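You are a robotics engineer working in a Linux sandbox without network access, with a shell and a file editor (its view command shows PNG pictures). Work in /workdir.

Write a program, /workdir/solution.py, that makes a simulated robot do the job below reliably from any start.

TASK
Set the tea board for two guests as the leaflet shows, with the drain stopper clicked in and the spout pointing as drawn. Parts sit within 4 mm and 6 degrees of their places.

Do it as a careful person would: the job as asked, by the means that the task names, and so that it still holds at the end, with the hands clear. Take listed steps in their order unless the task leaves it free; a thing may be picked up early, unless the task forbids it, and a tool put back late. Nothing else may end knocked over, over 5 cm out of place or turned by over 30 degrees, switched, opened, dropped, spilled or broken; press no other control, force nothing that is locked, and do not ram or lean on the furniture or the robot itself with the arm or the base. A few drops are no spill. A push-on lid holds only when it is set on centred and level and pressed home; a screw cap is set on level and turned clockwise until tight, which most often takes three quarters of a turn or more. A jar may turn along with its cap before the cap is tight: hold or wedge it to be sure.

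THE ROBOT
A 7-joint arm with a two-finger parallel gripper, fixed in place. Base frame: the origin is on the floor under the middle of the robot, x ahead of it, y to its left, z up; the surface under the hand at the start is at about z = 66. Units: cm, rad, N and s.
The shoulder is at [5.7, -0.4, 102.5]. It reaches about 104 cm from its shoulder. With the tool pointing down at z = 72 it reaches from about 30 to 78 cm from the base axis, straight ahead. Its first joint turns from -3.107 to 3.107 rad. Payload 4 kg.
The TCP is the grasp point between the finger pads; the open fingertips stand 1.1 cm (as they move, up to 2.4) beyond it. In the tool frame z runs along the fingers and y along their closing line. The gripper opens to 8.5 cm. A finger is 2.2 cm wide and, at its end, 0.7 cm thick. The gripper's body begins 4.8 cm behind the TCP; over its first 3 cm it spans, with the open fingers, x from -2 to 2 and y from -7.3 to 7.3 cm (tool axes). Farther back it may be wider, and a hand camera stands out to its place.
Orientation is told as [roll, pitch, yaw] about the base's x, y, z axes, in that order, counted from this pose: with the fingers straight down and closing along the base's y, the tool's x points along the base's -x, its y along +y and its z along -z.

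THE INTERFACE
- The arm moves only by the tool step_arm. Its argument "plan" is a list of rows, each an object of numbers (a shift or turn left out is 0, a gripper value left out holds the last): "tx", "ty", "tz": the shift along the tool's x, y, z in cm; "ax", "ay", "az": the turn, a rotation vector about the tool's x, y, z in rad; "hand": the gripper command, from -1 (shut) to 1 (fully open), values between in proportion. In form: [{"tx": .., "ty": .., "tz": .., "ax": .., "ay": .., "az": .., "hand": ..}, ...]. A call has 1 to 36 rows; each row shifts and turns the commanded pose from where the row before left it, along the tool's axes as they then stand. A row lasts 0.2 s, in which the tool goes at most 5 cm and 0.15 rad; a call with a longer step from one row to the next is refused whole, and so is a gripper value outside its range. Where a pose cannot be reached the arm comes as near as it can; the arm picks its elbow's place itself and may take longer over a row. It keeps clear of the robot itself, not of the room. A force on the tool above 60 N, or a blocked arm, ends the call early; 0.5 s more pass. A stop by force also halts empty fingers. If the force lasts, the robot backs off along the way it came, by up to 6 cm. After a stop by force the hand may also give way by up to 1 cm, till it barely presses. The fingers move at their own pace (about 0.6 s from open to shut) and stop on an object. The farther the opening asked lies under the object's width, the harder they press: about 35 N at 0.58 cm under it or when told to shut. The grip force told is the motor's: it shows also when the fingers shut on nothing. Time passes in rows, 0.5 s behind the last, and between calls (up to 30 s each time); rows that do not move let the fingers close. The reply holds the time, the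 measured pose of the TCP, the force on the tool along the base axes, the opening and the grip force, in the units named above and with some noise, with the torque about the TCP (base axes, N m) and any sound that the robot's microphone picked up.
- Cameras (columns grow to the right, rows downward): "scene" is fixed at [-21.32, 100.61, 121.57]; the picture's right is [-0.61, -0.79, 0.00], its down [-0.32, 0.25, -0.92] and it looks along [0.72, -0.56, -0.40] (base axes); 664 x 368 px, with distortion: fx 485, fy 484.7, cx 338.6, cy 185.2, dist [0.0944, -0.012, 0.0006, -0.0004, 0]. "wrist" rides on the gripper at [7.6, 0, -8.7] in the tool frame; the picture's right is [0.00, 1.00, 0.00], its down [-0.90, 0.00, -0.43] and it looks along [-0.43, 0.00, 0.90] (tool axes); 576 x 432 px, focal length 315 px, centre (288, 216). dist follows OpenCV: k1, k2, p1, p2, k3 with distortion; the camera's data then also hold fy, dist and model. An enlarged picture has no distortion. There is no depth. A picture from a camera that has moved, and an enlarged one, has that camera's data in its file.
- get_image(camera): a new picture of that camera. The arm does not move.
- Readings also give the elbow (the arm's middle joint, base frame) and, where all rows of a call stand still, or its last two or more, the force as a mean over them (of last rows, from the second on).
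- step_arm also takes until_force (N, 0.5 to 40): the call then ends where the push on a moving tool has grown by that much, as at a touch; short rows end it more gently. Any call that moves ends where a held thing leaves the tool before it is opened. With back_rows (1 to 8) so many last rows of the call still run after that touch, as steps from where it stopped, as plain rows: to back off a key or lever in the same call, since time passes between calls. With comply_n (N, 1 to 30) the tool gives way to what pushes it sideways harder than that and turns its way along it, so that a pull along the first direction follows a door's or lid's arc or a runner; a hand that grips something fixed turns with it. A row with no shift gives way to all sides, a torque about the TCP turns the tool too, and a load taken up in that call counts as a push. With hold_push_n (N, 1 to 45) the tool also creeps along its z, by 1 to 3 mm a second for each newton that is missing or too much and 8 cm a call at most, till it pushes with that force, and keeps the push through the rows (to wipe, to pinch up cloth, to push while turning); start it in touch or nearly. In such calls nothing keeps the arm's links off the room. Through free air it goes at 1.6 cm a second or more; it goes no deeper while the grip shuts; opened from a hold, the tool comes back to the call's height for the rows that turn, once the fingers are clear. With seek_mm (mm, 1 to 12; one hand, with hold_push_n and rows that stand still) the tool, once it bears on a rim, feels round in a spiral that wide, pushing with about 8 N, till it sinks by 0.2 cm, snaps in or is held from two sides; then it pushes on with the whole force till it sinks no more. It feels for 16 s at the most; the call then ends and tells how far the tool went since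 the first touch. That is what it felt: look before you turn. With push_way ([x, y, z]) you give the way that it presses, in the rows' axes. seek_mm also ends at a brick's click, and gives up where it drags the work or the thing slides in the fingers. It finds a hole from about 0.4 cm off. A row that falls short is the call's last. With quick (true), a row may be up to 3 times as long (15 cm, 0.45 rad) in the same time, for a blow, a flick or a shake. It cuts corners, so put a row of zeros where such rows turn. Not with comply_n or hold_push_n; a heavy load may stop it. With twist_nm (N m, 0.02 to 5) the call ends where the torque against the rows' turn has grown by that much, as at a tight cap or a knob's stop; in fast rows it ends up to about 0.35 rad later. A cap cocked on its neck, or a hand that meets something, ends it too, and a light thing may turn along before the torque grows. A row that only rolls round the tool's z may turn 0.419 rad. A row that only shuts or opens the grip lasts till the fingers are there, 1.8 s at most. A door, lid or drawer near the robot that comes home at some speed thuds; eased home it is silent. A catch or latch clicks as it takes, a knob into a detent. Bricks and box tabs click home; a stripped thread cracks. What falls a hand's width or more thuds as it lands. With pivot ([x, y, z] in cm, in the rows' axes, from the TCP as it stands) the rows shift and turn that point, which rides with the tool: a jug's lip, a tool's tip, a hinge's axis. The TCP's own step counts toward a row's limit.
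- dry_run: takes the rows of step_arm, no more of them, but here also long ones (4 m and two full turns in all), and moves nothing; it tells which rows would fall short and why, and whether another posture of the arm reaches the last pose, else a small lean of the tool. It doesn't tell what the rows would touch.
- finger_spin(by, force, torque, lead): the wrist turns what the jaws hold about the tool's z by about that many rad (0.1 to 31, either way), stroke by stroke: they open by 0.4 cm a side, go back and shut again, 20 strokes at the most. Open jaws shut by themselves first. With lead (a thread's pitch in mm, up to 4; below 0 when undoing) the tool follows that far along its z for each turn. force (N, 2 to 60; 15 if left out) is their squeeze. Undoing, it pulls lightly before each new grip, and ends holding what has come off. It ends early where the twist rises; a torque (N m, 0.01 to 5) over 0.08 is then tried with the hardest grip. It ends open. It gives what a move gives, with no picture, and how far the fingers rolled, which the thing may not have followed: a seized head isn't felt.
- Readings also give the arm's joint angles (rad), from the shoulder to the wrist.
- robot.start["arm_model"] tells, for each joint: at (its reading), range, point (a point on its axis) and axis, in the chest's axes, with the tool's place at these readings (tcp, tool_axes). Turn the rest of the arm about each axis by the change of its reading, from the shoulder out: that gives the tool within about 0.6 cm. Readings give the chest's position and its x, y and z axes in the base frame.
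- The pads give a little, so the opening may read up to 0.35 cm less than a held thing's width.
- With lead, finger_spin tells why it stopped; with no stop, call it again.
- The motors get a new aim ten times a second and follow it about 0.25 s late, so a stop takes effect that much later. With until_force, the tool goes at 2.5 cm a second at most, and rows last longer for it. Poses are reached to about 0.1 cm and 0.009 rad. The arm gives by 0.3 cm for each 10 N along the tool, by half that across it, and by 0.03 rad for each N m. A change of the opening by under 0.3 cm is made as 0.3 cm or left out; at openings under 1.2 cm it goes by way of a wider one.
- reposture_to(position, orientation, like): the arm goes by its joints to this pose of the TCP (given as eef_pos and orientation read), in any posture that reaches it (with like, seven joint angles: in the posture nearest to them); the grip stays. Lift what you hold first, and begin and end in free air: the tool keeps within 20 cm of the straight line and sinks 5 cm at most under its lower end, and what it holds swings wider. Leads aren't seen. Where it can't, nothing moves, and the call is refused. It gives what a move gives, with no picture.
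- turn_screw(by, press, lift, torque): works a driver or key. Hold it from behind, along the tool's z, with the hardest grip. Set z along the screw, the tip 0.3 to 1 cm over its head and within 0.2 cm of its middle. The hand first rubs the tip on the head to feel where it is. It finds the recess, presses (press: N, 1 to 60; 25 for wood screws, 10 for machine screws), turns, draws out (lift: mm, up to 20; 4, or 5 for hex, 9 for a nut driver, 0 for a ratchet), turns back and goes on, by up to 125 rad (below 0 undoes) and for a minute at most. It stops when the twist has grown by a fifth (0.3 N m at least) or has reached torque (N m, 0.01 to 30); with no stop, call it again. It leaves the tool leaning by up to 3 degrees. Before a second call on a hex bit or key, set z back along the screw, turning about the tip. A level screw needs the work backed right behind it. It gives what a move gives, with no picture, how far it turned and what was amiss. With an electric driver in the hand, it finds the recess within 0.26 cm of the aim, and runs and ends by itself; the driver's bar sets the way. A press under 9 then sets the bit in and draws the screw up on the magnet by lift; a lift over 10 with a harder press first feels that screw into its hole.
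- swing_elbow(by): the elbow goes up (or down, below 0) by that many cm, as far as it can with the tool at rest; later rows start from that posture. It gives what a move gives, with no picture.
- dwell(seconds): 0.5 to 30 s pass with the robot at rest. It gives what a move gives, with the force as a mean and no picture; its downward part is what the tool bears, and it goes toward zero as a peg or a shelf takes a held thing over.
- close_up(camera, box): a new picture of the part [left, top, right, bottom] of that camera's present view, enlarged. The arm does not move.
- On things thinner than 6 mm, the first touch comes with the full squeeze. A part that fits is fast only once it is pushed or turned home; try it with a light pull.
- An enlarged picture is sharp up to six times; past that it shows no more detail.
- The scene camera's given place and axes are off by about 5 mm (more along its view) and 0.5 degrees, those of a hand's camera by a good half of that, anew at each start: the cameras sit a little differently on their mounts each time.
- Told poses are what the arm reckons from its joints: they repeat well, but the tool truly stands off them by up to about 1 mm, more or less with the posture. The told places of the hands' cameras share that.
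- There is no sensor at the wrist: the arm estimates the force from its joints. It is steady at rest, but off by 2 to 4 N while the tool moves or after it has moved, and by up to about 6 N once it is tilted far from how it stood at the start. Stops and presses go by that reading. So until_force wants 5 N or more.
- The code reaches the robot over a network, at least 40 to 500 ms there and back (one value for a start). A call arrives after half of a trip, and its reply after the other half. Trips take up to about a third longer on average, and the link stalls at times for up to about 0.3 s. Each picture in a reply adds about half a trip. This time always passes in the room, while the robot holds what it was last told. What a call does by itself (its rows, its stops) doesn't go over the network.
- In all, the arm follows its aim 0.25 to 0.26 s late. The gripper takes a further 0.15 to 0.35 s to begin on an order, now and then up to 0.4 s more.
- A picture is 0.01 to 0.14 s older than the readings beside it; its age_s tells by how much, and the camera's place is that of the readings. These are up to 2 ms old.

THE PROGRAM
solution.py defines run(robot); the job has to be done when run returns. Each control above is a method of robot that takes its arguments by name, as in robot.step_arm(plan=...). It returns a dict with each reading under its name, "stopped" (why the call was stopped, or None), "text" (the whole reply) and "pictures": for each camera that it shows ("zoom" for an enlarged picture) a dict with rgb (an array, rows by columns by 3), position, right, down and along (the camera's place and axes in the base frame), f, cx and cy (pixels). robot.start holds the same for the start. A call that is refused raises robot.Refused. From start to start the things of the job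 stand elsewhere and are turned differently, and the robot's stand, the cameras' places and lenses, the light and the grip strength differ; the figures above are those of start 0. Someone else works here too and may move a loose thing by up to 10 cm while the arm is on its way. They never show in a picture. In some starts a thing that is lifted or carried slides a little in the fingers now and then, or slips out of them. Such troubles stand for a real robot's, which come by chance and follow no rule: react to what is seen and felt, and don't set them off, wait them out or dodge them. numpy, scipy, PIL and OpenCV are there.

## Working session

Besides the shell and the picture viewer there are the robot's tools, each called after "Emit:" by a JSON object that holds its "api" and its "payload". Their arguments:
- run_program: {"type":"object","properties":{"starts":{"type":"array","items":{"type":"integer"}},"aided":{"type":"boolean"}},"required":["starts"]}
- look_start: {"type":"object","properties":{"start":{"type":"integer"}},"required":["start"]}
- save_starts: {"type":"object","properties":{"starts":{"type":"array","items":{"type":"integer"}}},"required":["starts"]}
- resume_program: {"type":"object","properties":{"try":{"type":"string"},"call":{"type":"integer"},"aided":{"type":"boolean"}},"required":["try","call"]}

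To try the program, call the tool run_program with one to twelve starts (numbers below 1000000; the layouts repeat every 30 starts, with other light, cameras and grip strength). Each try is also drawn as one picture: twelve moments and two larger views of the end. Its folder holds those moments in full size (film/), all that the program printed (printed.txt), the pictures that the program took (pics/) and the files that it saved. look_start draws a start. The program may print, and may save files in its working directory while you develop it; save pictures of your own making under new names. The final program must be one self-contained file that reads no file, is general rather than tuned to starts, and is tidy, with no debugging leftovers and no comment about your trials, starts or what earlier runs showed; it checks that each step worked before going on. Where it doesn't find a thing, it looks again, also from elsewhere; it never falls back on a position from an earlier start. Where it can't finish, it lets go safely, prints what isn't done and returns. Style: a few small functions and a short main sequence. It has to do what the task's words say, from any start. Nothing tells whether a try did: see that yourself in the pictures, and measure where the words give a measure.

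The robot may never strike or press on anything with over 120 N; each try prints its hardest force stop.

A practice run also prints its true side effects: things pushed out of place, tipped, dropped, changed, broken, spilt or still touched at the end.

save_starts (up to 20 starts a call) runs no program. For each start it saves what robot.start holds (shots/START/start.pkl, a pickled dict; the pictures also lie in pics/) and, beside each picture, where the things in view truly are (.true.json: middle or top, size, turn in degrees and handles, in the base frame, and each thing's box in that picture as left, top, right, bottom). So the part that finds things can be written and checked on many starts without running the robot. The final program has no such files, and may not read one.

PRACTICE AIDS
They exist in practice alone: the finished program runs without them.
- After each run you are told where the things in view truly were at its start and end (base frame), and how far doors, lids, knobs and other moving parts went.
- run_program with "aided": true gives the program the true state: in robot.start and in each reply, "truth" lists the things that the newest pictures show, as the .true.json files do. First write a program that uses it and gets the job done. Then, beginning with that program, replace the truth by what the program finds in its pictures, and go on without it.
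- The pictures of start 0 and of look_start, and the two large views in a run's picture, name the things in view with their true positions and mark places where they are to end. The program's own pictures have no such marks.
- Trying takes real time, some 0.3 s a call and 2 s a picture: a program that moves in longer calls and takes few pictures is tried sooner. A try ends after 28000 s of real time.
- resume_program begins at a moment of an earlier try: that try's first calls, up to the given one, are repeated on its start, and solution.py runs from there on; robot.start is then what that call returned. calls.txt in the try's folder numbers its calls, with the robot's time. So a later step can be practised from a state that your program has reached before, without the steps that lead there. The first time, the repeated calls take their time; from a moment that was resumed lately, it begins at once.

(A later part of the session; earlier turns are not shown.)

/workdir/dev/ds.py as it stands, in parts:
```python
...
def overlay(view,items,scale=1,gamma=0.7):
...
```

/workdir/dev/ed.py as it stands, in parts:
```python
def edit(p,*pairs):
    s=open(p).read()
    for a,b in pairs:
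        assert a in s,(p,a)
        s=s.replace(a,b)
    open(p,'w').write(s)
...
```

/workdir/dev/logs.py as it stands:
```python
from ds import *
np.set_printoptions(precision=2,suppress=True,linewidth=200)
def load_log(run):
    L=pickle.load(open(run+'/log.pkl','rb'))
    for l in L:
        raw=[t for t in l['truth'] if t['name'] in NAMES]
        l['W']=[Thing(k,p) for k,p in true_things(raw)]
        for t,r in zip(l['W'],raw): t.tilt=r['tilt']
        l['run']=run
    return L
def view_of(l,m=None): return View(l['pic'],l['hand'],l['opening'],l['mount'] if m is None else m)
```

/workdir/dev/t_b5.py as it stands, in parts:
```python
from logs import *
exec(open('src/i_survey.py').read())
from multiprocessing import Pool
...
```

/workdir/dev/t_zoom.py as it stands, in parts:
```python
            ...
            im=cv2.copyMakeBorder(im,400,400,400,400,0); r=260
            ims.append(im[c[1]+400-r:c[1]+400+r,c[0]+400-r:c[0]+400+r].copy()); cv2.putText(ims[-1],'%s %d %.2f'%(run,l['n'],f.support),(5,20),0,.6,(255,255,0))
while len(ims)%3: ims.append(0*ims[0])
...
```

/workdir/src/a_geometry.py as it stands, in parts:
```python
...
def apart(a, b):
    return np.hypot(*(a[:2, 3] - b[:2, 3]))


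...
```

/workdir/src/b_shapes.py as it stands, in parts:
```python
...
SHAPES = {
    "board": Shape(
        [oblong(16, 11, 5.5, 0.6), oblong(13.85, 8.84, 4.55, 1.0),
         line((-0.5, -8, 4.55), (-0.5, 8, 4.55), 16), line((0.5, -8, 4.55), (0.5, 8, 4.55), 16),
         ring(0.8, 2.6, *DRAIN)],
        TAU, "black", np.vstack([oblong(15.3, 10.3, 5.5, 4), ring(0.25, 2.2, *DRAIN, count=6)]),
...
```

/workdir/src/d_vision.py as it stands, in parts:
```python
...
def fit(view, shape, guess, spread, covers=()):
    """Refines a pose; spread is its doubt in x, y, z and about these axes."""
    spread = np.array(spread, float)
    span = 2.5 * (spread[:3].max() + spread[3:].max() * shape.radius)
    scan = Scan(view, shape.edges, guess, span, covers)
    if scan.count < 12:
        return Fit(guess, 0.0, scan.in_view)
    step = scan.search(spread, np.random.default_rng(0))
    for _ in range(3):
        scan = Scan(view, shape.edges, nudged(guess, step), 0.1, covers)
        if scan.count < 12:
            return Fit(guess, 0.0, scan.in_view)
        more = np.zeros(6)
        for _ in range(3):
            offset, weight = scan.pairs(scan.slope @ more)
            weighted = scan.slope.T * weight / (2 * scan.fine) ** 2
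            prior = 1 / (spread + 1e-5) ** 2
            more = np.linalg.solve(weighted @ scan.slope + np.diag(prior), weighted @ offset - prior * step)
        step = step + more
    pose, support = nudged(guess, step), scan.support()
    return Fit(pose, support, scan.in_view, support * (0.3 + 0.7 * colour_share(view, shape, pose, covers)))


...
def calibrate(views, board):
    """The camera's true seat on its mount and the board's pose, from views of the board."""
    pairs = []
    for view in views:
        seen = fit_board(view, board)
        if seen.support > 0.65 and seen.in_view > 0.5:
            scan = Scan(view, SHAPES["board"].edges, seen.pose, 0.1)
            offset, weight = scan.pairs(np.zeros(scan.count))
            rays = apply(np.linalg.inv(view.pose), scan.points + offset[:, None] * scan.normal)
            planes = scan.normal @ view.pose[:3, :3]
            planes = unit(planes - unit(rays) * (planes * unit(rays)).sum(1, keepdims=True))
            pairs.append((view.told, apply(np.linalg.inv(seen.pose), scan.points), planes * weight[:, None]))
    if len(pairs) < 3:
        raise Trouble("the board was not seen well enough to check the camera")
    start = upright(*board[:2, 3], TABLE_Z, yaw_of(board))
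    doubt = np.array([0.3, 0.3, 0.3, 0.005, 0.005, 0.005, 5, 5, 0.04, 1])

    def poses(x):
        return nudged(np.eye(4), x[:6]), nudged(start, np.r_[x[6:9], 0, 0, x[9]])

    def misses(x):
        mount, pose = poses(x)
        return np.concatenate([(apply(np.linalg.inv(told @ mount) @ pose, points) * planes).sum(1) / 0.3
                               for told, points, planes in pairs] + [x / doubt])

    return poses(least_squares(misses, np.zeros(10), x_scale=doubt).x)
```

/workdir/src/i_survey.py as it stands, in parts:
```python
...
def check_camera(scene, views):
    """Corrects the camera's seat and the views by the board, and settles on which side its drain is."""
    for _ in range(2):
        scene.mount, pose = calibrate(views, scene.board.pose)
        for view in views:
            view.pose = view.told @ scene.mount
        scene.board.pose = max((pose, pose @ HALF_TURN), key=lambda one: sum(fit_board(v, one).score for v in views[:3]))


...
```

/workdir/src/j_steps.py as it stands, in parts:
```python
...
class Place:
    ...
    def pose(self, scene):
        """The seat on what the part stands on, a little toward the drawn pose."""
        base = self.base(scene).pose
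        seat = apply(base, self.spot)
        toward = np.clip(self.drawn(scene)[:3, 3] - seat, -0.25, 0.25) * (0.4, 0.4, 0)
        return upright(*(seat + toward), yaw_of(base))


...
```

```bash
cd /workdir && python3 - <<'E'
import sys; sys.path.insert(0,'dev')
from ed import edit
edit('src/i_survey.py',('''    for _ in range(2):
        scene.mount, pose''','''    for _ in range(3):
        scene.mount, pose'''))
edit('src/d_vision.py',('if seen.support > 0.65 and','if seen.support > SHAPES["board"].least and'))
edit('src/j_steps.py',('* (0.4, 0.4, 0)','* (0.25, 0.25, 0)'))
E
dev/build.sh dev/logshim.py
```

```text
(no output)
```

Emit:
{"api": "run_program", "payload": {"starts": [30,31,32,33,34,35,36,37,38,39], "aided": true}}

```text
start 30: the program ran to its end; ended at 567 s after 341 calls; force stops 0; side effects: none; picture: runs/020_start30/film.png
truly, at the start (base frame, cm): draining tea board middle [60.5, 42.0, 68.7], turned -90.0 degrees; bamboo grate middle [58.3, 70.4, 67.4], turned 176.0 degrees; twin coaster middle [67.6, 16.1, 66.6], turned -103.0 degrees; tall aroma cup middle [41.4, 47.5, 68.6], turned -140.0 degrees; wide tasting cup middle [41.3, 40.0, 67.5], turned 54.0 degrees; bamboo grate middle [77.9, -2.7, 67.4], turned -169.0 degrees; twin coaster middle [79.2, 20.4, 66.6], turned 100.0 degrees; tall aroma cup middle [45.1, 61.7, 68.6], turned 37.0 degrees; wide tasting cup middle [41.9, 32.2, 67.5], turned 97.0 degrees; clay teapot middle [57.8, 17.4, 68.5], turned -85.0 degrees; clay teapot lid middle [49.8, 21.4, 67.4], turned -82.0 degrees; sharing pitcher middle [63.2, 4.0, 69.3], turned -95.0 degrees; leaf sieve middle [55.3, 3.7, 67.3], turned -95.0 degrees; clay tortoise middle [57.6, -3.5, 67.3], turned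 -92.0 degrees; drain stopper middle [49.1, 9.4, 66.9], turned -76.0 degrees
truly, at the end (base frame, cm): draining tea board middle [60.5, 42.0, 68.7], turned -90.0 degrees; bamboo grate middle [60.4, 34.6, 71.9], turned 90.0 degrees; twin coaster middle [54.9, 49.4, 72.1], turned -90.0 degrees; tall aroma cup middle [55.0, 37.4, 75.0], turned -119.0 degrees; wide tasting cup middle [55.0, 46.8, 73.9], turned 44.0 degrees; bamboo grate middle [60.5, 49.4, 71.9], turned -90.0 degrees; twin coaster middle [55.1, 34.7, 72.1], turned -90.0 degrees; tall aroma cup middle [55.0, 52.1, 75.0], turned 38.0 degrees; wide tasting cup middle [55.1, 32.0, 73.9], turned 87.0 degrees; clay teapot middle [65.8, 49.7, 74.0], turned -90.0 degrees; clay teapot lid middle [65.9, 49.6, 77.2], turned -123.0 degrees; sharing pitcher middle [66.0, 38.1, 74.8], turned -65.0 degrees; leaf sieve middle [66.1, 38.1, 77.8], turned -84.0 degrees; clay tortoise middle [65.5, 30.6, 72.7], turned -90.0 degrees; drain stopper middle [63.5, 34.5, 69.1], turned -89.0 degrees; leaflet middle [94.8, 40.9, 79.3], turned -90.0 degrees
the stopper is not where it was
the board is not where it was
worst 14 lid 0.22 stopper 0.05 tall cup 0.00 stopper 0.00

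start 31: the program ran to its end; ended at 415 s after 179 calls; force stops 0; side effects: gf lid is still touched; picture: runs/020_start31/film.png
truly, at the start (base frame, cm): draining tea board middle [55.5, 37.0, 68.7], turned -90.0 degrees; bamboo grate middle [52.3, 69.7, 67.4], turned 49.0 degrees; twin coaster middle [60.6, 10.3, 66.6], turned -90.0 degrees; tall aroma cup middle [38.9, 50.7, 68.6], turned -78.0 degrees; wide tasting cup middle [38.6, 33.8, 67.5], turned -89.0 degrees; bamboo grate middle [76.4, -8.0, 67.4], turned -92.0 degrees; twin coaster middle [74.5, 18.3, 66.6], turned -94.0 degrees; tall aroma cup middle [38.5, 43.8, 68.6], turned -79.0 degrees; wide tasting cup middle [39.6, 24.2, 67.5], turned -5.0 degrees; clay teapot middle [51.5, 12.1, 68.5], turned -90.0 degrees; clay teapot lid middle [44.1, 9.0, 67.4], turned -90.0 degrees; sharing pitcher middle [60.9, 0.3, 69.3], turned -93.0 degrees; leaf sieve middle [48.6, -2.2, 67.3], turned 56.0 degrees; clay tortoise middle [58.2, -10.1, 67.3], turned 0.0 degrees; drain stopper middle [39.5, 16.9, 66.9], turned 88.0 degrees
truly, at the end (base frame, cm): draining tea board middle [55.5, 37.0, 68.7], turned -90.0 degrees; bamboo grate middle [55.4, 29.6, 71.9], turned 90.0 degrees; twin coaster middle [60.6, 10.3, 66.6], turned -90.0 degrees; tall aroma cup middle [38.9, 50.7, 68.6], turned -78.0 degrees; wide tasting cup middle [38.6, 33.8, 67.5], turned -89.0 degrees; bamboo grate middle [55.5, 44.4, 71.9], turned -90.0 degrees; twin coaster middle [74.5, 18.3, 66.6], turned -94.0 degrees; tall aroma cup middle [38.5, 43.8, 68.6], turned -79.0 degrees; wide tasting cup middle [39.6, 24.2, 67.5], turned -5.0 degrees; clay teapot middle [60.8, 44.5, 74.0], turned -91.0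 degrees; clay teapot lid middle [58.1, 44.6, 88.3], turned 88.0 degrees; sharing pitcher middle [61.0, 33.0, 74.8], turned -63.0 degrees; leaf sieve middle [48.6, -2.2, 67.3], turned 56.0 degrees; clay tortoise middle [60.4, 25.7, 72.7], turned -91.0 degrees; leaflet middle [85.6, 48.5, 79.3], turned -81.0 degrees
the hand did not get where it was sent
the hand did not get where it was sent
the hand did not get where it was sent
the hand did not get where it was sent
the hand did not get where it was sent
the hand did not get where it was sent
the hand did not get where it was sent
the lid could not be set in its place
not done: lid, sieve, coaster, coaster, wide cup, wide cup, tall cup, tall cup

start 32: the program ran to its end; ended at 502 s after 295 calls; force stops 0; side effects: none; picture: runs/020_start32/film.png
truly, at the start (base frame, cm): draining tea board middle [55.5, 32.0, 68.7], turned -90.0 degrees; bamboo grate middle [54.5, 61.3, 67.4], turned -53.0 degrees; twin coaster middle [59.8, 8.3, 66.6], turned -93.0 degrees; tall aroma cup middle [40.7, 21.4, 68.6], turned -55.0 degrees; wide tasting cup middle [39.6, 28.5, 67.5], turned 160.0 degrees; bamboo grate middle [74.6, -14.8, 67.4], turned -94.0 degrees; twin coaster middle [73.9, 6.7, 66.6], turned -178.0 degrees; tall aroma cup middle [39.3, 37.5, 68.6], turned 78.0 degrees; wide tasting cup middle [38.9, 13.7, 67.5], turned 132.0 degrees; clay teapot middle [50.9, 8.3, 68.5], turned -82.0 degrees; clay teapot lid middle [42.1, 4.1, 67.4], turned -123.0 degrees; sharing pitcher middle [55.2, -3.8, 69.3], turned -84.0 degrees; leaf sieve middle [45.7, -4.7, 67.3], turned -165.0 degrees; clay tortoise middle [54.2, -13.5, 67.3], turned -92.0 degrees; drain stopper middle [62.1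, -0.2, 66.9], turned 84.0 degrees
truly, at the end (base frame, cm): draining tea board middle [55.5, 32.0, 68.7], turned -90.0 degrees; bamboo grate middle [55.4, 24.6, 71.9], turned -90.0 degrees; twin coaster middle [49.8, 24.7, 72.1], turned -90.0 degrees; tall aroma cup middle [49.9, 27.4, 75.0], turned -5.0 degrees; wide tasting cup middle [49.9, 22.1, 73.9], turned 38.0 degrees; bamboo grate middle [55.4, 39.4, 71.9], turned -90.0 degrees; twin coaster middle [49.9, 39.4, 72.1], turned -89.0 degrees; tall aroma cup middle [49.9, 42.1, 75.0], turned 100.0 degrees; wide tasting cup middle [49.9, 36.7, 73.9], turned 145.0 degrees; clay teapot middle [60.8, 39.5, 74.0], turned -90.0 degrees; clay teapot lid middle [60.8, 39.4, 77.2], turned -16.0 degrees; sharing pitcher middle [61.0, 28.0, 74.8], turned -54.0 degrees; leaf sieve middle [61.1, 28.0, 77.8], turned -135.0 degrees; clay tortoise middle [60.4, 20.7, 72.7], turned -90.0 degrees; drain stopper middle [58.5, 24.5, 69.1], turned 24.0 degrees; leaflet middle [87.3, 41.8, 79.3], turned -82.0 degrees
worst 14 grate 0.14 stopper 0.05 coaster 1.00 stopper 0.00

start 33: the program ran to its end; ended at 499 s after 293 calls; force stops 0; side effects: none; picture: runs/020_start33/film.png
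truly, at the start (base frame, cm): draining tea board middle [55.5, 37.0, 68.7], turned -90.0 degrees; bamboo grate middle [52.5, 68.9, 67.4], turned -100.0 degrees; twin coaster middle [61.1, 13.7, 66.6], turned -87.0 degrees; tall aroma cup middle [38.9, 52.9, 68.6], turned -117.0 degrees; wide tasting cup middle [39.2, 35.4, 67.5], turned -3.0 degrees; bamboo grate middle [74.0, -8.5, 67.4], turned -90.0 degrees; twin coaster middle [73.4, 14.1, 66.6], turned -9.0 degrees; tall aroma cup middle [37.6, 42.6, 68.6], turned -53.0 degrees; wide tasting cup middle [39.9, 24.4, 67.5], turned -101.0 degrees; clay teapot middle [52.3, 11.6, 68.5], turned -89.0 degrees; clay teapot lid middle [67.9, 3.3, 67.4], turned -143.0 degrees; sharing pitcher middle [59.3, -0.4, 69.3], turned -87.0 degrees; leaf sieve middle [48.4, 0.6, 67.3], turned 22.0 degrees; clay tortoise middle [75.6, 2.4, 67.3], turned -81.0 degrees; drain stopper middle [42.3, 16.5, 66.9], turned -149.0 degrees
truly, at the end (base frame, cm): draining tea board middle [55.5, 37.0, 68.7], turned -90.0 degrees; bamboo grate middle [55.4, 29.6, 71.9], turned -90.0 degrees; twin coaster middle [49.9, 29.7, 72.1], turned -90.0 degrees; tall aroma cup middle [49.9, 47.1, 75.0], turned -107.0 degrees; wide tasting cup middle [49.9, 27.0, 73.9], turned 57.0 degrees; bamboo grate middle [55.4, 44.4, 71.9], turned -90.0 degrees; twin coaster middle [49.9, 44.5, 72.1], turned 90.0 degrees; tall aroma cup middle [50.0, 32.5, 75.0], turned -33.0 degrees; wide tasting cup middle [49.9, 41.7, 73.9], turned -81.0 degrees; clay teapot middle [60.7, 44.6, 74.0], turned -90.0 degrees; clay teapot lid middle [60.8, 44.5, 77.2], turned -102.0 degrees; sharing pitcher middle [61.0, 33.0, 74.8], turned -57.0 degrees; leaf sieve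 middle [60.9, 33.0, 77.8], turned 91.0 degrees; clay tortoise middle [60.5, 25.7, 72.7], turned -90.0 degrees; drain stopper middle [58.5, 29.5, 69.1], turned -137.0 degrees; leaflet middle [86.2, 45.0, 79.3], turned -83.0 degrees
worst 14 coaster 0.20 stopper 0.05 lid 0.00 stopper 0.00

start 34: the program ran to its end; ended at 499 s after 295 calls; force stops 0; side effects: none; picture: runs/020_start34/film.png
truly, at the start (base frame, cm): draining tea board middle [55.5, 42.0, 68.7], turned -90.0 degrees; bamboo grate middle [63.2, 70.9, 67.4], turned -163.0 degrees; twin coaster middle [61.2, 16.9, 66.6], turned -81.0 degrees; tall aroma cup middle [40.5, 61.7, 68.6], turned 166.0 degrees; wide tasting cup middle [74.8, 44.5, 67.5], turned 165.0 degrees; bamboo grate middle [74.9, -1.9, 67.4], turned -78.0 degrees; twin coaster middle [71.9, 17.9, 66.6], turned -51.0 degrees; tall aroma cup middle [38.0, 41.8, 68.6], turned -55.0 degrees; wide tasting cup middle [38.4, 30.0, 67.5], turned 172.0 degrees; clay teapot middle [51.5, 16.6, 68.5], turned -85.0 degrees; clay teapot lid middle [42.4, 18.1, 67.4], turned -93.0 degrees; sharing pitcher middle [59.3, 6.5, 69.3], turned -90.0 degrees; leaf sieve middle [50.8, 6.2, 67.3], turned -84.0 degrees; clay tortoise middle [57.9, -2.4, 67.3], turned -51.0 degrees; drain stopper middle [43.5, 8.3, 66.9], turned -35.0 degrees
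truly, at the end (base frame, cm): draining tea board middle [55.5, 42.0, 68.7], turned -90.0 degrees; bamboo grate middle [55.4, 34.6, 71.9], turned -90.0 degrees; twin coaster middle [50.0, 34.7, 72.1], turned -90.0 degrees; tall aroma cup middle [50.1, 37.4, 75.0], turned 167.0 degrees; wide tasting cup middle [50.1, 32.1, 73.9], turned -154.0 degrees; bamboo grate middle [55.4, 49.4, 71.9], turned -90.0 degrees; twin coaster middle [49.9, 49.3, 72.1], turned 90.0 degrees; tall aroma cup middle [49.9, 52.1, 75.0], turned -34.0 degrees; wide tasting cup middle [49.9, 46.6, 73.9], turned -177.0 degrees; clay teapot middle [60.8, 49.7, 74.0], turned -91.0 degrees; clay teapot lid middle [60.8, 49.6, 77.2], turned 46.0 degrees; sharing pitcher middle [61.0, 38.0, 74.8], turned -70.0 degrees; leaf sieve middle [61.0, 38.1, 77.8], turned 16.0 degrees; clay tortoise middle [60.4, 30.7, 72.7], turned -90.0 degrees; drain stopper middle [58.5, 34.5, 69.1], turned -15.0 degrees; leaflet middle [91.4, 48.7, 79.3], turned -87.0 degrees
worst 14 wide cup 0.22 stopper 0.05 teapot 1.00 stopper 0.00

start 35: the program ran to its end; ended at 481 s after 294 calls; force stops 0; side effects: none; picture: runs/020_start35/film.png
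truly, at the start (base frame, cm): draining tea board middle [55.5, 27.0, 68.7], turned -90.0 degrees; bamboo grate middle [56.0, 55.1, 67.4], turned -81.0 degrees; twin coaster middle [60.5, 2.5, 66.6], turned -90.0 degrees; tall aroma cup middle [41.5, 57.0, 68.6], turned -14.0 degrees; wide tasting cup middle [37.3, 26.4, 67.5], turned 149.0 degrees; bamboo grate middle [77.0, -14.6, 67.4], turned 58.0 degrees; twin coaster middle [74.1, 3.4, 66.6], turned 12.0 degrees; tall aroma cup middle [40.5, 40.0, 68.6], turned -91.0 degrees; wide tasting cup middle [36.7, 18.3, 67.5], turned -89.0 degrees; clay teapot middle [49.7, 2.5, 68.5], turned -81.0 degrees; clay teapot lid middle [41.7, 4.0, 67.4], turned -10.0 degrees; sharing pitcher middle [59.0, -8.0, 69.3], turned -91.0 degrees; leaf sieve middle [45.4, -8.3, 67.3], turned -2.0 degrees; clay tortoise middle [53.4, -15.2, 67.3], turned -86.0 degrees; drain stopper middle [40.5, 9.6, 66.9], turned 102.0 degrees
truly, at the end (base frame, cm): draining tea board middle [55.5, 27.0, 68.7], turned -90.0 degrees; bamboo grate middle [55.5, 19.6, 71.9], turned -90.0 degrees; twin coaster middle [49.9, 19.7, 72.1], turned -90.0 degrees; tall aroma cup middle [50.0, 37.1, 75.0], turned -3.0 degrees; wide tasting cup middle [50.0, 31.7, 73.9], turned 149.0 degrees; bamboo grate middle [55.4, 34.4, 71.9], turned 90.0 degrees; twin coaster middle [50.0, 34.3, 72.1], turned 90.0 degrees; tall aroma cup middle [49.9, 22.5, 75.0], turned -50.0 degrees; wide tasting cup middle [50.0, 17.0, 73.9], turned -99.0 degrees; clay teapot middle [60.7, 34.7, 74.0], turned -90.0 degrees; clay teapot lid middle [60.7, 34.7, 77.2], turned 61.0 degrees; sharing pitcher middle [61.0, 23.0, 74.8], turned -61.0 degrees; leaf sieve middle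 [61.0, 22.9, 77.8], turned 29.0 degrees; clay tortoise middle [60.5, 15.8, 72.7], turned -90.0 degrees; drain stopper middle [58.5, 19.5, 69.1], turned 63.0 degrees; leaflet middle [82.0, 36.8, 79.3], turned -89.0 degrees
worst 14 lid 0.20 stopper 0.05 pitcher 0.00 stopper 0.00

start 36: the program ran to its end; ended at 597 s after 306 calls; force stops 0; side effects: none; picture: runs/020_start36/film.png
truly, at the start (base frame, cm): draining tea board middle [60.5, 42.0, 68.7], turned -90.0 degrees; bamboo grate middle [59.7, 76.5, 67.4], turned 119.0 degrees; twin coaster middle [63.7, 16.6, 66.6], turned -92.0 degrees; tall aroma cup middle [43.6, 58.2, 68.6], turned -148.0 degrees; wide tasting cup middle [41.7, 39.3, 67.5], turned 137.0 degrees; bamboo grate middle [80.6, 1.4, 67.5], turned 1.0 degrees; twin coaster middle [81.4, 20.5, 66.6], turned 163.0 degrees; tall aroma cup middle [44.2, 46.8, 68.6], turned -116.0 degrees; wide tasting cup middle [42.4, 29.1, 67.5], turned -71.0 degrees; clay teapot middle [54.6, 18.0, 68.5], turned -87.0 degrees; clay teapot lid middle [47.1, 21.2, 67.4], turned -79.0 degrees; sharing pitcher middle [67.8, -4.1, 69.3], turned -169.0 degrees; leaf sieve middle [61.5, 5.0, 67.3], turned 57.0 degrees; clay tortoise middle [59.4, -4.2, 67.3], turned -37.0 degrees; drain stopper middle [47.8, 6.3, 66.9], turned -62.0 degrees
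truly, at the end (base frame, cm): draining tea board middle [60.5, 42.0, 68.7], turned -90.0 degrees; bamboo grate middle [60.5, 34.6, 71.9], turned 90.0 degrees; twin coaster middle [54.9, 49.4, 72.1], turned -90.0 degrees; tall aroma cup middle [54.7, 37.5, 75.0], turned -149.0 degrees; wide tasting cup middle [54.9, 32.0, 73.9], turned 117.0 degrees; bamboo grate middle [60.5, 49.4, 71.9], turned 90.0 degrees; twin coaster middle [54.8, 34.7, 72.1], turned -90.0 degrees; tall aroma cup middle [54.9, 52.1, 75.0], turned -96.0 degrees; wide tasting cup middle [54.8, 46.8, 73.9], turned -71.0 degrees; clay teapot middle [65.8, 49.6, 74.0], turned -90.0 degrees; clay teapot lid middle [65.9, 49.4, 77.2], turned -120.0 degrees; sharing pitcher middle [66.0, 38.0, 74.8], turned -138.0 degrees; leaf sieve middle [66.0, 38.1, 77.8], turned 77.0 degrees; clay tortoise middle [65.5, 30.6, 72.7], turned -90.0 degrees; drain stopper middle [63.5, 34.5, 69.1], turned -44.0 degrees; leaflet middle [88.9, 51.7, 79.3], turned -86.0 degrees
the tall cup is not where it was
worst 14 lid 0.22 stopper 0.05 stopper 0.00 stopper 0.00

start 37: the program ran to its end; ended at 632 s after 328 calls; force stops 0; side effects: none; picture: runs/020_start37/film.png
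truly, at the start (base frame, cm): draining tea board middle [55.5, 42.0, 68.7], turned -90.0 degrees; bamboo grate middle [61.1, 73.1, 67.4], turned 105.0 degrees; twin coaster middle [61.6, 17.4, 66.6], turned -96.0 degrees; tall aroma cup middle [40.5, 55.7, 68.6], turned 161.0 degrees; wide tasting cup middle [39.5, 43.3, 67.5], turned -70.0 degrees; bamboo grate middle [73.8, -2.8, 67.4], turned -92.0 degrees; twin coaster middle [75.1, 24.5, 66.6], turned 154.0 degrees; tall aroma cup middle [42.0, 72.2, 68.6], turned 62.0 degrees; wide tasting cup middle [37.5, 27.6, 67.5], turned -76.0 degrees; clay teapot middle [52.5, 15.7, 68.5], turned -98.0 degrees; clay teapot lid middle [70.8, 35.6, 67.4], turned 150.0 degrees; sharing pitcher middle [74.4, 12.8, 69.3], turned 12.0 degrees; leaf sieve middle [50.0, 5.5, 67.3], turned -90.0 degrees; clay tortoise middle [55.2, -2.2, 67.3], turned 15.0 degrees; drain stopper middle [42.6, 14.6, 66.9], turned 154.0 degrees
truly, at the end (base frame, cm): draining tea board middle [55.5, 42.0, 68.7], turned -90.0 degrees; bamboo grate middle [55.5, 34.6, 71.9], turned 90.0 degrees; twin coaster middle [50.0, 49.4, 72.1], turned -90.0 degrees; tall aroma cup middle [50.0, 52.1, 75.0], turned -158.0 degrees; wide tasting cup middle [50.1, 31.9, 73.9], turned -50.0 degrees; bamboo grate middle [55.5, 49.4, 71.9], turned -90.0 degrees; twin coaster middle [50.0, 34.7, 72.1], turned -90.0 degrees; tall aroma cup middle [50.1, 37.4, 75.0], turned 72.0 degrees; wide tasting cup middle [50.0, 46.7, 73.9], turned -64.0 degrees; clay teapot middle [60.7, 49.6, 74.0], turned -90.0 degrees; clay teapot lid middle [60.8, 49.6, 77.2], turned 172.0 degrees; sharing pitcher middle [61.0, 38.0, 74.8], turned 32.0 degrees; leaf sieve middle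 [61.1, 38.1, 77.8], turned -140.0 degrees; clay tortoise middle [60.5, 30.7, 72.7], turned -90.0 degrees; drain stopper middle [58.5, 34.5, 69.1], turned -179.0 degrees; leaflet middle [88.9, 54.1, 79.3], turned -79.0 degrees
the stopper is not where it was
the wide cup does not sit right
worst 14 wide cup 0.22 stopper 0.05 wide cup 0.00 stopper 0.00

start 38: the program ran to its end; ended at 581 s after 295 calls; force stops 0; side effects: none; picture: runs/020_start38/film.png
truly, at the start (base frame, cm): draining tea board middle [60.5, 37.0, 68.7], turned -90.0 degrees; bamboo grate middle [57.5, 67.0, 67.4], turned 152.0 degrees; twin coaster middle [87.9, 10.8, 66.6], turned 45.0 degrees; tall aroma cup middle [41.9, 48.0, 68.6], turned -102.0 degrees; wide tasting cup middle [45.0, 18.4, 67.5], turned 84.0 degrees; bamboo grate middle [82.8, -6.5, 67.4], turned -91.0 degrees; twin coaster middle [74.7, 10.4, 66.6], turned -103.0 degrees; tall aroma cup middle [41.5, 39.8, 68.6], turned -180.0 degrees; wide tasting cup middle [43.6, 32.7, 67.5], turned -57.0 degrees; clay teapot middle [63.0, 11.2, 68.5], turned 7.0 degrees; clay teapot lid middle [52.7, 16.0, 67.4], turned -107.0 degrees; sharing pitcher middle [61.3, 0.4, 69.3], turned -82.0 degrees; leaf sieve middle [53.7, 0.1, 67.3], turned -90.0 degrees; clay tortoise middle [64.9, -7.9, 67.3], turned -122.0 degrees; drain stopper middle [61.6, 17.8, 66.9], turned -160.0 degrees
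truly, at the end (base frame, cm): draining tea board middle [60.5, 37.0, 68.7], turned -90.0 degrees; bamboo grate middle [60.4, 29.6, 71.9], turned 90.0 degrees; twin coaster middle [55.0, 29.5, 72.1], turned -90.0 degrees; tall aroma cup middle [55.1, 32.3, 75.0], turned -82.0 degrees; wide tasting cup middle [54.9, 41.6, 73.9], turned 95.0 degrees; bamboo grate middle [60.6, 44.4, 71.9], turned -90.0 degrees; twin coaster middle [54.8, 44.4, 72.1], turned -90.0 degrees; tall aroma cup middle [54.9, 47.1, 75.0], turned -158.0 degrees; wide tasting cup middle [55.0, 26.9, 73.9], turned -7.0 degrees; clay teapot middle [65.8, 44.6, 74.0], turned -91.0 degrees; clay teapot lid middle [65.8, 44.5, 77.2], turned -137.0 degrees; sharing pitcher middle [66.1, 33.0, 74.8], turned -51.0 degrees; leaf sieve middle [66.2, 33.0, 77.8], turned -28.0 degrees; clay tortoise middle [65.5, 25.8, 72.7], turned -90.0 degrees; drain stopper middle [63.5, 29.5, 69.1], turned 137.0 degrees; leaflet middle [90.9, 42.5, 79.3], turned -78.0 degrees
worst 14 tall cup 0.22 stopper 0.05 teapot 1.00 stopper 0.00

start 39: the program ran to its end; ended at 508 s after 295 calls; force stops 0; side effects: none; picture: runs/020_start39/film.png
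truly, at the start (base frame, cm): draining tea board middle [60.3, 39.9, 68.7], turned 90.0 degrees; bamboo grate middle [59.1, 67.5, 67.4], turned 88.0 degrees; twin coaster middle [61.7, 14.3, 66.6], turned -89.0 degrees; tall aroma cup middle [37.6, 49.9, 68.6], turned 133.0 degrees; wide tasting cup middle [36.0, 32.4, 67.5], turned 3.0 degrees; bamboo grate middle [75.6, -8.1, 67.4], turned 1.0 degrees; twin coaster middle [69.0, 12.5, 66.6], turned -90.0 degrees; tall aroma cup middle [45.7, 46.1, 68.6], turned -102.0 degrees; wide tasting cup middle [40.6, 24.0, 67.5], turned 175.0 degrees; clay teapot middle [51.5, 11.4, 68.5], turned -103.0 degrees; clay teapot lid middle [39.9, 16.5, 67.4], turned -105.0 degrees; sharing pitcher middle [51.6, -7.5, 69.3], turned -53.0 degrees; leaf sieve middle [50.4, 0.8, 67.3], turned -90.0 degrees; clay tortoise middle [61.4, -6.4, 67.3], turned -7.0 degrees; drain stopper middle [75.4, 20.7, 66.9], turned -22.0 degrees
truly, at the end (base frame, cm): draining tea board middle [60.3, 39.9, 68.7], turned 90.0 degrees; bamboo grate middle [60.1, 47.3, 71.9], turned 90.0 degrees; twin coaster middle [65.9, 32.8, 72.1], turned -89.0 degrees; tall aroma cup middle [66.0, 30.1, 75.0], turned 143.0 degrees; wide tasting cup middle [66.0, 35.4, 73.9], turned -6.0 degrees; bamboo grate middle [60.3, 32.6, 71.9], turned 90.0 degrees; twin coaster middle [66.0, 47.2, 72.1], turned -89.0 degrees; tall aroma cup middle [66.0, 44.6, 75.0], turned -40.0 degrees; wide tasting cup middle [65.9, 49.9, 73.9], turned -114.0 degrees; clay teapot middle [55.2, 32.2, 74.0], turned 91.0 degrees; clay teapot lid middle [55.3, 32.3, 77.2], turned -106.0 degrees; sharing pitcher middle [54.8, 43.9, 74.8], turned -3.0 degrees; leaf sieve middle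 [54.9, 44.0, 77.8], turned -110.0 degrees; clay tortoise middle [55.4, 51.2, 72.7], turned 91.0 degrees; leaflet middle [90.9, 41.6, 79.3], turned -88.0 degrees
worst 14 lid 0.22 stopper 0.05 teapot 1.00 stopper 0.00
```

```bash
cd /workdir && grep -n -A45 "pick lid" runs/020_start31/dev.txt | cut -c1-330 | head -70; grep -c . runs/020_start31/dev.txt; sed -n 150,182p runs/020_start31/calls.txt
```

```text
69: 339 #146 pick lid [44.28  8.94 66.  ] grip 0.0 tilt -0.30 cost 2.5 gap 1.8
70- 344 #149     pick_up lid ok ['0.80/1.0', '0.80/1.0'] moved [-0.05  0.    0.  ] err [ 0.13 -0.06  0.  ] yaw 0.0 true tilt 0
71- 357 #154     held lid ok ['0.82/0.6', '0.85/0.6', '0.84/0.6'] moved [0.02 0.01 0.02] lean 0.2 err [ 0.07 -0.08 -0.06] yaw 0.0 true tilt 0 w 1.29
72- 357 #154     line_up teapot ok ['0.77/0.6', '0.77/0.6', '0.80/0.3'] moved [-0.02 -0.21 -0.  ] err [ 0.13 -0.14  0.  ] yaw -179.8 true tilt 0
73- 388 #158 PRINT the hand did not get where it was sent
74- 389 #159 SHORT ['out of reach, approached as far as the arm can: row 2 (row 2: joint 7 at its end (1 is at the shoulder); short by 0.4 cm and 0.0 rad)'] [1.342, 1.391, 1.641, 1.286, -1.501, 1.34, -3.063]
75- 390 #160 SHORT ['out of reach, approached as far as the arm can: row 2 (row 2: joint 7 at its end (1 is at the shoulder); short by 0.4 cm and 0.0 rad)'] [1.337, 1.375, 1.702, 1.271, -1.508, 1.405, -3.061]
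76- 392 #161 SHORT ['out of reach, approached as far as the arm can: row 1 (row 1: joint 7 at its end (1 is at the shoulder); short by 0.6 cm and 0.07 rad)'] [1.337, 1.375, 1.702, 1.269, -1.508, 1.405, -3.061]
77- 392 #161 PRINT the hand did not get where it was sent
78- 393 #162 SHORT ['out of reach, approached as far as the arm can: row 2 (row 2: joint 7 at its end (1 is at the shoulder); short by 0.6 cm and 0.0 rad)'] [1.337, 1.367, 1.719, 1.264, -1.51, 1.422, -3.056]
79- 394 #163 SHORT ['out of reach, approached as far as the arm can: row 1 (row 1: joint 7 at its end (1 is at the shoulder); short by 1.4 cm and 0.07 rad)'] [1.339, 1.367, 1.719, 1.269, -1.51, 1.422, -3.053]
80- 395 #164 SHORT ['out of reach, approached as far as the arm can: row 1 (row 1: joint 7 at its end (1 is at the shoulder); short by 0.6 cm and 0.07 rad)'] [1.339, 1.367, 1.719, 1.271, -1.51, 1.422, -3.053]
81- 395 #164 PRINT the hand did not get where it was sent
82- 397 #165 SHORT ['out of reach, approached as far as the arm can: row 2 (row 2: joint 7 at its end (1 is at the shoulder); short by 0.6 cm and 0.0 rad)'] [1.339, 1.354, 1.73, 1.26, -1.499, 1.435, -3.06]
83- 398 #166 SHORT ['out of reach, approached as far as the arm can: row 1 (row 1: joint 7 at its end (1 is at the shoulder); short by 1.4 cm and 0.07 rad)'] [1.34, 1.354, 1.73, 1.264, -1.499, 1.435, -3.056]
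84- 399 #167 SHORT ['out of reach, approached as far as the arm can: row 1 (row 1: joint 7 at its end (1 is at the shoulder); short by 0.6 cm and 0.07 rad)'] [1.34, 1.354, 1.73, 1.264, -1.499, 1.435, -3.056]
85- 399 #167 PRINT the hand did not get where it was sent
86- 400 #168 SHORT ['out of reach, approached as far as the arm can: row 2 (row 2: joint 7 at its end (1 is at the shoulder); short by 0.7 cm and 0.0 rad)'] [1.339, 1.349, 1.749, 1.253, -1.499, 1.456, -3.063]
87- 402 #169 SHORT ['out of reach, approached as far as the arm can: row 1 (row 1: joint 7 at its end (1 is at the shoulder); short by 1.4 cm and 0.07 rad)'] [1.34, 1.351, 1.747, 1.258, -1.499, 1.454, -3.06]
88- 403 #170 SHORT ['out of reach, approached as far as the arm can: row 1 (row 1: joint 7 at its end (1 is at the shoulder); short by 0.6 cm and 0.07 rad)'] [1.34, 1.351, 1.747, 1.258, -1.499, 1.454, -3.06]
89- 403 #170 PRINT the hand did not get where it was sent
90- 404 #171 SHORT ['out of reach, approached as far as the arm can: row 2 (row 2: joint 7 at its end (1 is at the shoulder); short by 0.7 cm and 0.0 rad)'] [1.344, 1.337, 1.754, 1.251, -1.485, 1.459, -3.058]
91- 406 #172 SHORT ['out of reach, approached as far as the arm can: row 1 (row 1: joint 7 at its end (1 is at the shoulder); short by 1.4 cm and 0.07 rad)'] [1.346, 1.337, 1.752, 1.257, -1.485, 1.457, -3.054]
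92- 407 #173 SHORT ['out of reach, approached as far as the arm can: row 1 (row 1: joint 7 at its end (1 is at the shoulder); short by 0.6 cm and 0.07 rad)'] [1.346, 1.337, 1.752, 1.257, -1.485, 1.457, -3.054]
93- 407 #173 PRINT the hand did not get where it was sent
94- 408 #174 SHORT ['out of reach, approached as far as the arm can: row 2 (row 2: joint 7 at its end (1 is at the shoulder); short by 0.7 cm and 0.0 rad)'] [1.342, 1.342, 1.791, 1.246, -1.501, 1.492, -3.06]
95- 409 #175 SHORT ['out of reach, approached as far as the arm can: row 1 (row 1: joint 7 at its end (1 is at the shoulder); short by 1.4 cm and 0.07 rad)'] [1.342, 1.342, 1.789, 1.251, -1.501, 1.492, -3.054]
96- 410 #176 SHORT ['out of reach, approached as far as the arm can: row 1 (row 1: joint 7 at its end (1 is at the shoulder); short by 0.6 cm and 0.07 rad)'] [1.342, 1.342, 1.789, 1.251, -1.501, 1.492, -3.054]
97- 410 #176 PRINT the hand did not get where it was sent
98- 410 #176 PRINT the lid could not be set in its place
99- 412 #177 SHORT ['out of reach, approached as far as the arm can: row 2 (row 2: joint 7 at its end (1 is at the shoulder); short by 0.7 cm and 0.0 rad)'] [1.344, 1.328, 1.792, 1.239, -1.489, 1.499, -3.063]
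100- 413 #178 SHORT ['out of reach, approached as far as the arm can: row 1 (row 1: joint 7 at its end (1 is at the shoulder); short by 1.4 cm and 0.07 rad)'] [1.344, 1.328, 1.792, 1.244, -1.489, 1.499, -3.058]
101- 414 #179 SHORT ['out of reach, approached as far as the arm can: row 1 (row 1: joint 7 at its end (1 is at the shoulder); short by 0.6 cm and 0.07 rad)'] [1.344, 1.328, 1.792, 1.244, -1.489, 1.499, -3.058]
102- 414 #179 PRINT not done: lid, sieve, coaster, coaster, wide cup, wide cup, tall cup, tall cup
102
150 346.9 s step_arm
151 348.9 s step_arm
152 350.7 s step_arm
153 357.9 s step_arm
154 358.4 s get_image
155 366.9 s step_arm
156 375.3 s step_arm
157 383.5 s step_arm
158 388.0 s step_arm
159 389.4 s step_arm
160 390.9 s step_arm
161 392.1 s step_arm
162 393.5 s step_arm
163 394.6 s step_arm
164 395.8 s step_arm
165 397.2 s step_arm
166 398.4 s step_arm
167 399.5 s step_arm
168 400.9 s step_arm
169 402.1 s step_arm
170 403.2 s step_arm
171 404.8 s step_arm
172 406.0 s step_arm
173 407.2 s step_arm
174 408.6 s step_arm
175 409.7 s step_arm
176 410.9 s step_arm
177 412.3 s step_arm
178 413.5 s step_arm
179 414.7 s step_arm
```

```bash
cd /workdir && grep -H -E "SHORT|STOPPED|touch False" runs/020_start*/dev.txt | grep -v start31 | cut -c1-300 | head -30; grep -h FINAL runs/020_start*/dev.txt | cut -c1-170
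```

```text
 567 #341 FINAL [] boar 0.42 teap 0.73 tort 0.79 lid 0.86 siev 0.84 wide 0.87 wide 0.86 tall 0.94 tall 0.89 | err stop 0.11 grat 0.08 grat 0.15 teap 0.15 tort 0.12 pitc 0
 502 #295 FINAL [] boar 0.47 teap 0.76 tort 0.76 lid 0.78 siev 0.71 wide 0.89 wide 0.83 tall 0.92 tall 0.88 | err stop 0.05 grat 0.07 grat 0.13 teap 0.09 tort 0.04 pitc 0
 498 #293 FINAL [] boar 0.45 teap 0.74 tort 0.76 lid 0.84 siev 0.73 wide 0.83 wide 0.81 tall 0.94 tall 0.88 | err stop 0.04 grat 0.10 grat 0.07 teap 0.09 tort 0.10 pitc 0
 499 #295 FINAL [] boar 0.43 teap 0.74 tort 0.78 lid 0.88 siev 0.76 wide 0.91 wide 0.85 tall 0.95 tall 0.89 | err stop 0.04 grat 0.11 grat 0.12 teap 0.15 tort 0.06 pitc 0
 481 #294 FINAL [] boar 0.44 teap 0.78 tort 0.80 lid 0.85 siev 0.80 wide 0.92 wide 0.85 tall 0.89 tall 0.91 | err stop 0.02 grat 0.11 grat 0.02 teap 0.13 tort 0.10 pitc 0
 596 #306 FINAL [] boar 0.44 teap 0.75 tort 0.81 lid 0.88 siev 0.76 wide 0.90 wide 0.88 tall 0.93 tall 0.91 | err stop 0.04 grat 0.03 grat 0.11 teap 0.10 tort 0.17 pitc 0
 630 #328 FINAL [] boar 0.44 teap 0.76 tort 0.80 lid 0.85 siev 0.83 wide 0.89 wide 0.85 tall 0.95 tall 0.87 | err stop 0.05 grat 0.06 grat 0.12 teap 0.06 tort 0.12 pitc 0
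 580 #295 FINAL [] boar 0.40 teap 0.70 tort 0.75 lid 0.81 siev 0.81 wide 0.84 wide 0.76 tall 0.92 tall 0.85 | err stop 0.04 grat 0.09 grat 0.09 teap 0.11 tort 0.13 pitc 0
 508 #295 FINAL [] boar 0.40 teap 0.68 tort 0.70 lid 0.80 siev 0.81 wide 0.85 wide 0.78 tall 0.91 tall 0.94 | err stop 0.04 grat 0.12 grat 0.09 teap 0.11 tort 0.08 pitc 0
```

```bash
cd /workdir && grep -n -B8 -A14 "board is not where" runs/020_start30/dev.txt | cut -c1-260; echo; grep -n -B9 -A10 "does not sit" runs/020_start37/dev.txt | cut -c1-220
```

```text
17-  84 #36 SEARCH stopper [49.16  9.41 66.  ]
18-  91 #43     sighted stopper [(0.95, 51.1, 17.1, 66.0, 0)]
19-  91 #43 FOUND [51.1  17.12 66.  ] err [0.1  0.02 0.  ] yaw -0.0 true tilt 0
20-  96 #45     approach stopper ok ['0.92/1.0', '0.92/1.0'] moved [-0.04 -0.03 -0.  ] err [ 0.06 -0.01 -0.  ] yaw -0.0 true tilt 0
21-  96 #45 pick stopper [51.06 17.09 66.  ] grip 0.0 tilt -0.30 cost 3.1 gap 1.8
22-  99 #48     pick_up stopper ok ['0.86/1.0', '0.88/1.0'] moved [ 0.  0. -0.] err [ 0.06 -0.   -0.  ] yaw -0.0 true tilt 0
23- 108 #53     held stopper ok ['0.87/0.5', '0.99/0.5', '1.00/0.5'] moved [ 0.02 -0.03  0.16] lean 0.9 err [ 0.06 -0.06  0.13] yaw -0.0 true tilt 1 w 2.35
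24- 108 #53     line_up board MISSED ['0.48/0.3', '0.42/0.3'] moved [0. 0. 0.] err [ 0.05 -0.01 -0.03] yaw 0.1 true tilt 0
25: 108 #53 PRINT the board is not where it was
26- 121 #58 SEARCH board [60.55 41.99 65.97]
27- 129 #65     sighted board [(0.88, 60.6, 41.9, 66.0, -90), (0.69, 60.6, 41.9, 66.0, 90), (0.2, 68.9, 38.5, 66.0, 0)]
28- 129 #65 FOUND [60.56 41.91 66.  ] err [ 0.06 -0.09  0.  ] yaw -0.0 true tilt 0
29- 135 #67     approach stopper ok ['0.92/1.0', '0.92/1.0'] moved [-0.06 -0.01 -0.  ] err [ 0.1  -0.01 -0.01] yaw 0.0 true tilt 0
30- 135 #67 pick stopper [51.   17.09 65.99] grip 0.0 tilt -0.30 cost 3.1 gap 1.8
31- 138 #70     pick_up stopper ok ['0.90/1.0', '0.90/1.0'] moved [ 0.05 -0.1   0.  ] err [ 0.15 -0.11 -0.  ] yaw 0.0 true tilt 0
32- 147 #75     held stopper ok ['0.89/0.5', '1.00/0.5', '1.00/0.5'] moved [-0.01 -0.03  0.04] lean 0.1 err [ 0.12 -0.22  0.1 ] yaw -0.0 true tilt 0 w 2.35
33- 147 #75     line_up board ok ['0.64/0.3', '0.64/0.3'] moved [ 0.05 -0.04  0.06] err [ 0.1  -0.13  0.06] yaw -0.1 true tilt 0
34- 152 #78     touch True [ 0.01 -0.01  0.33] [ 0.59  1.32 -0.28  0.65  0.57  1.33  1.05]
35- 157 #83     sits_right board ok ['0.86/0.5', '0.86/0.5'] moved [-0.08  0.09  0.01] err [ 0.02 -0.04  0.06] yaw 0.0 true tilt 0
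36- 157 #83     sits_right stopper ok ['0.94/1.0', '0.94/1.0'] moved [-0.03 -0.07  0.  ] err [ 0.01 -0.12  0.02] yaw -0.0 true tilt 0
37- 157 #83     sits stopper True 0.21
38- 169 #87 HEARD snap
39- 176 #92     approach grate ok ['0.95/1.0', '0.95/1.0'] moved [-0.06 -0.01  0.03] err [0.05 0.02 0.03] yaw -0.4 true tilt 0

111- 472 #232     approach wide cup ok ['0.91/1.0', '0.92/1.0'] moved [-0.05 -0.   -0.  ] err [-0.03 -0.05 -0.  ] yaw 0.0 true tilt 0
112- 472 #232 pick wide cup [37.47 27.55 66.  ] grip 0.0 tilt 0.00 cost 0.5 gap 1.8
113- 475 #235     pick_up wide cup ok ['0.88/1.0', '0.88/1.0'] moved [-0.01 -0.03 -0.01] err [-0.04 -0.07 -0.01] yaw 0.0 true tilt 0
114- 486 #240     held wide cup ok ['0.83/0.7', '0.83/0.7', '0.83/0.7'] moved [ 0.04 -0.1  -0.  ] lean 0.3 err [-0.03 -0.07 -0.07] yaw 0.0 true tilt 0 w 4.87
115- 486 #240     line_up coaster ok ['0.92/0.6', '0.92/0.6'] moved [-0.04 -0.02  0.01] err [-0.07 -0.06 -0.03] yaw -0.3 true tilt 0
116- 492 #243     touch True [ 0.13  0.05 -0.03] [ 0.71  1.09 -0.24  1.01  0.23  1.07 -0.07]
117- 498 #248     sits_right board ok ['0.97/0.3', '0.97/0.3'] moved [-0.02 -0.03  0.01] err [-0.01 -0.09 -0.04] yaw 0.0 true tilt 0
118- 498 #248     sits_right wide cup ok ['0.88/1.0', '0.89/1.0'] moved [ 0.04  0.1  -0.  ] err [-0.02 -0.04 -0.  ] yaw 0.0 true tilt 0
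119- 498 #248     sits wide cup False 0.56
120: 498 #248 PRINT the wide cup does not sit right
121- 502 #251     approach wide cup ok ['0.85/1.0', '0.85/1.0'] moved [ 0.02  0.03 -0.  ] err [-0.   -0.01 -0.  ] yaw 0.0 true tilt 0
122- 502 #252     sits_right board ok ['0.95/0.3', '0.95/0.3'] moved [0.02 0.03 0.  ] err [ 0.01 -0.06 -0.03] yaw 0.0 true tilt 0
123- 502 #252     sits_right wide cup ok ['0.86/1.0', '0.86/1.0'] moved [-0.02 -0.02 -0.  ] err [-0.   -0.01 -0.  ] yaw 0.0 true tilt 0
124- 502 #252     sits wide cup False 0.57
125- 502 #252 pick wide cup [50.   46.69 72.4 ] grip 0.0 tilt 0.00 cost 0.5 gap 1.8
126- 506 #255     pick_up wide cup ok ['0.83/1.0', '0.83/1.0'] moved [-0.02 -0.04 -0.01] err [-0.02 -0.04 -0.01] yaw 0.0 true tilt 0
127- 514 #260     held wide cup ok ['0.86/0.7', '0.86/0.7', '0.87/0.7'] moved [ 0.03  0.01 -0.03] lean 0.0 err [-0.07 -0.06 -0.01] yaw 0.0 true tilt 0 w 4.87
128- 514 #260     line_up coaster ok ['0.95/0.7', '0.96/0.7'] moved [0.12 0.07 0.  ] err [-0.06 -0.09 -0.01] yaw 0.1 true tilt 0
129- 521 #263     touch True [ 0.04  0.05 -0.03] [ 0.72  1.08 -0.22  1.03  0.23  1.05 -0.07]
130- 527 #268     sits_right board ok ['0.97/0.3', '0.97/0.3'] moved [-0.01 -0.01 -0.  ] err [-0.   -0.08 -0.03] yaw 0.1 true tilt 0
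```

```bash
cd /workdir && grep -h -E "(approach|pick_up|sits_right|line_up) (teapot|tortoise)" runs/020_start*/dev.txt | awk '{print $3,$4,$6,$7,$8,$9}' | sort | cut -c1-90 | awk '{k=$1" "$2; a[k]=a[k]" | "$3$5} END{for(k in a) print k, a[k]}' | tr -d "[]'" | sed 's/moved//g'
```

```text
approach tortoise  | 0.70/1.0,0.62/1.0 | 0.75/1.0,0.71/1.0 | 0.79/1.0,0.67/1.0 | 0.82/1.0,0.73/1.0 | 0.83/1.0,0.76/1.0 | 0.83/1.0,0.75/1.0 | 0.83/1.0,0.79/1.0 | 0.86/1.0,0.76/1.0 | 0.87/1.0,0.76/1.0 | 0.88/1.0,0.79/1.0
line_up teapot  | 0.72/0.8,0.40/0.8 | 0.76/0.8,0.42/0.8 | 0.77/0.6,0.80/0.3 | 0.80/0.3,0.51/0.6 | 0.81/0.5,0.54/0.6 | 0.84/0.3,0.49/0.3 | 0.84/0.4,0.47/0.5 | 0.87/0.3,0.55/0.4 | 0.89/0.4,0.52/0.6 | 0.91/0.3,0.61/0.4
sits_right teapot  | 0.72/1.0,0.58/0.9 | 0.83/0.9,0.58/1.0 | 0.84/0.9,0.52/1.0 | 0.84/0.9,0.70/0.9 | 0.85/0.9,0.66/1.0 | 0.85/0.9,0.70/0.9 | 0.87/0.9,0.69/1.0 | 0.87/0.9,0.70/1.0 | 0.88/0.9,0.70/1.0 | 0.90/0.9,0.75/0.9
approach teapot  | 0.71/1.0,0.62/0.9 | 0.72/0.9,0.58/0.9 | 0.80/0.9,0.67/0.9 | 0.84/0.9,0.67/0.9 | 0.87/0.9,0.60/1.0 | 0.89/0.9,0.65/1.0 | 0.89/0.9,0.70/1.0 | 0.90/0.9,0.61/1.0 | 0.90/0.9,0.67/1.0 | 0.92/0.9,0.72/1.0
pick_up tortoise  | 0.69/1.0,0.56/1.0 | 0.77/1.0,0.64/1.0 | 0.83/1.0,0.71/1.0 | 0.83/1.0,0.71/1.0 | 0.85/1.0,0.70/1.0 | 0.85/1.0,0.70/1.0 | 0.85/1.0,0.73/1.0 | 0.87/1.0,0.70/1.0 | 0.88/1.0,0.72/1.0 | 0.89/1.0,0.74/1.0
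pick_up teapot  | 0.73/1.0,0.51/1.0 | 0.73/1.0,0.53/1.0 | 0.78/1.0,0.58/1.0 | 0.81/0.9,0.61/0.9 | 0.85/0.9,0.58/1.0 | 0.85/0.9,0.61/1.0 | 0.86/0.9,0.57/1.0 | 0.86/0.9,0.60/1.0 | 0.87/0.9,0.61/1.0 | 0.88/0.9,0.64/1.0
sits_right tortoise  | 0.72/1.0,0.66/1.0 | 0.75/1.0,0.67/1.0 | 0.76/1.0,0.68/1.0 | 0.77/1.0,0.66/1.0 | 0.81/1.0,0.71/1.0 | 0.82/1.0,0.70/1.0 | 0.83/1.0,0.70/1.0 | 0.84/1.0,0.74/1.0 | 0.84/1.0,0.75/1.0 | 0.87/1.0,0.76/1.0
```

```bash
cd /workdir && export OMP_NUM_THREADS=1 && grep -h "line_up board" runs/020_start*/dev.txt runs/017_start*/dev.txt| awk '{print $6}' | tr -d "[]'," | sort | head -14 | tr '\n' ' '; cat > dev/t_v.py <<'E'
from logs import *
ims=[]; k=sys.argv[1]
for a in sys.argv[2:]:
    run,ns=a.split(':'); L=load_log('runs/'+run)
    for l in L:
        if str(l['n']) in ns.split(','):
            v=view_of(l); t=min([t for t in l['W'] if t.kind==k],key=lambda t:apart(t.pose,l['hand']))
            f=fit(v,t.shape,t.pose,(.15,.15,.03,0,0,.01))
            im=overlay(v,[(k,f.pose)],1.4); cv2.putText(im,'%s %d %.2f'%(run,l['n'],f.support),(5,20),0,.6,(255,255,0)); ims.append(im)
while len(ims)%2: ims.append(0*ims[0])
cv2.imwrite('m.png',np.vstack([np.hstack(ims[i:i+2]) for i in range(0,len(ims),2)])[...,::-1])
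E
python3 dev/t_v.py board 020_start30:53,75
```

```text
0.00/0.0 0.48/0.3 0.63/0.1 0.64/0.3 0.71/0.1 0.72/0.2 0.73/0.1 0.74/0.2 0.74/0.2 0.75/0.2 0.79/0.1 0.80/0.2 0.80/0.2 0.81/0.3 
```

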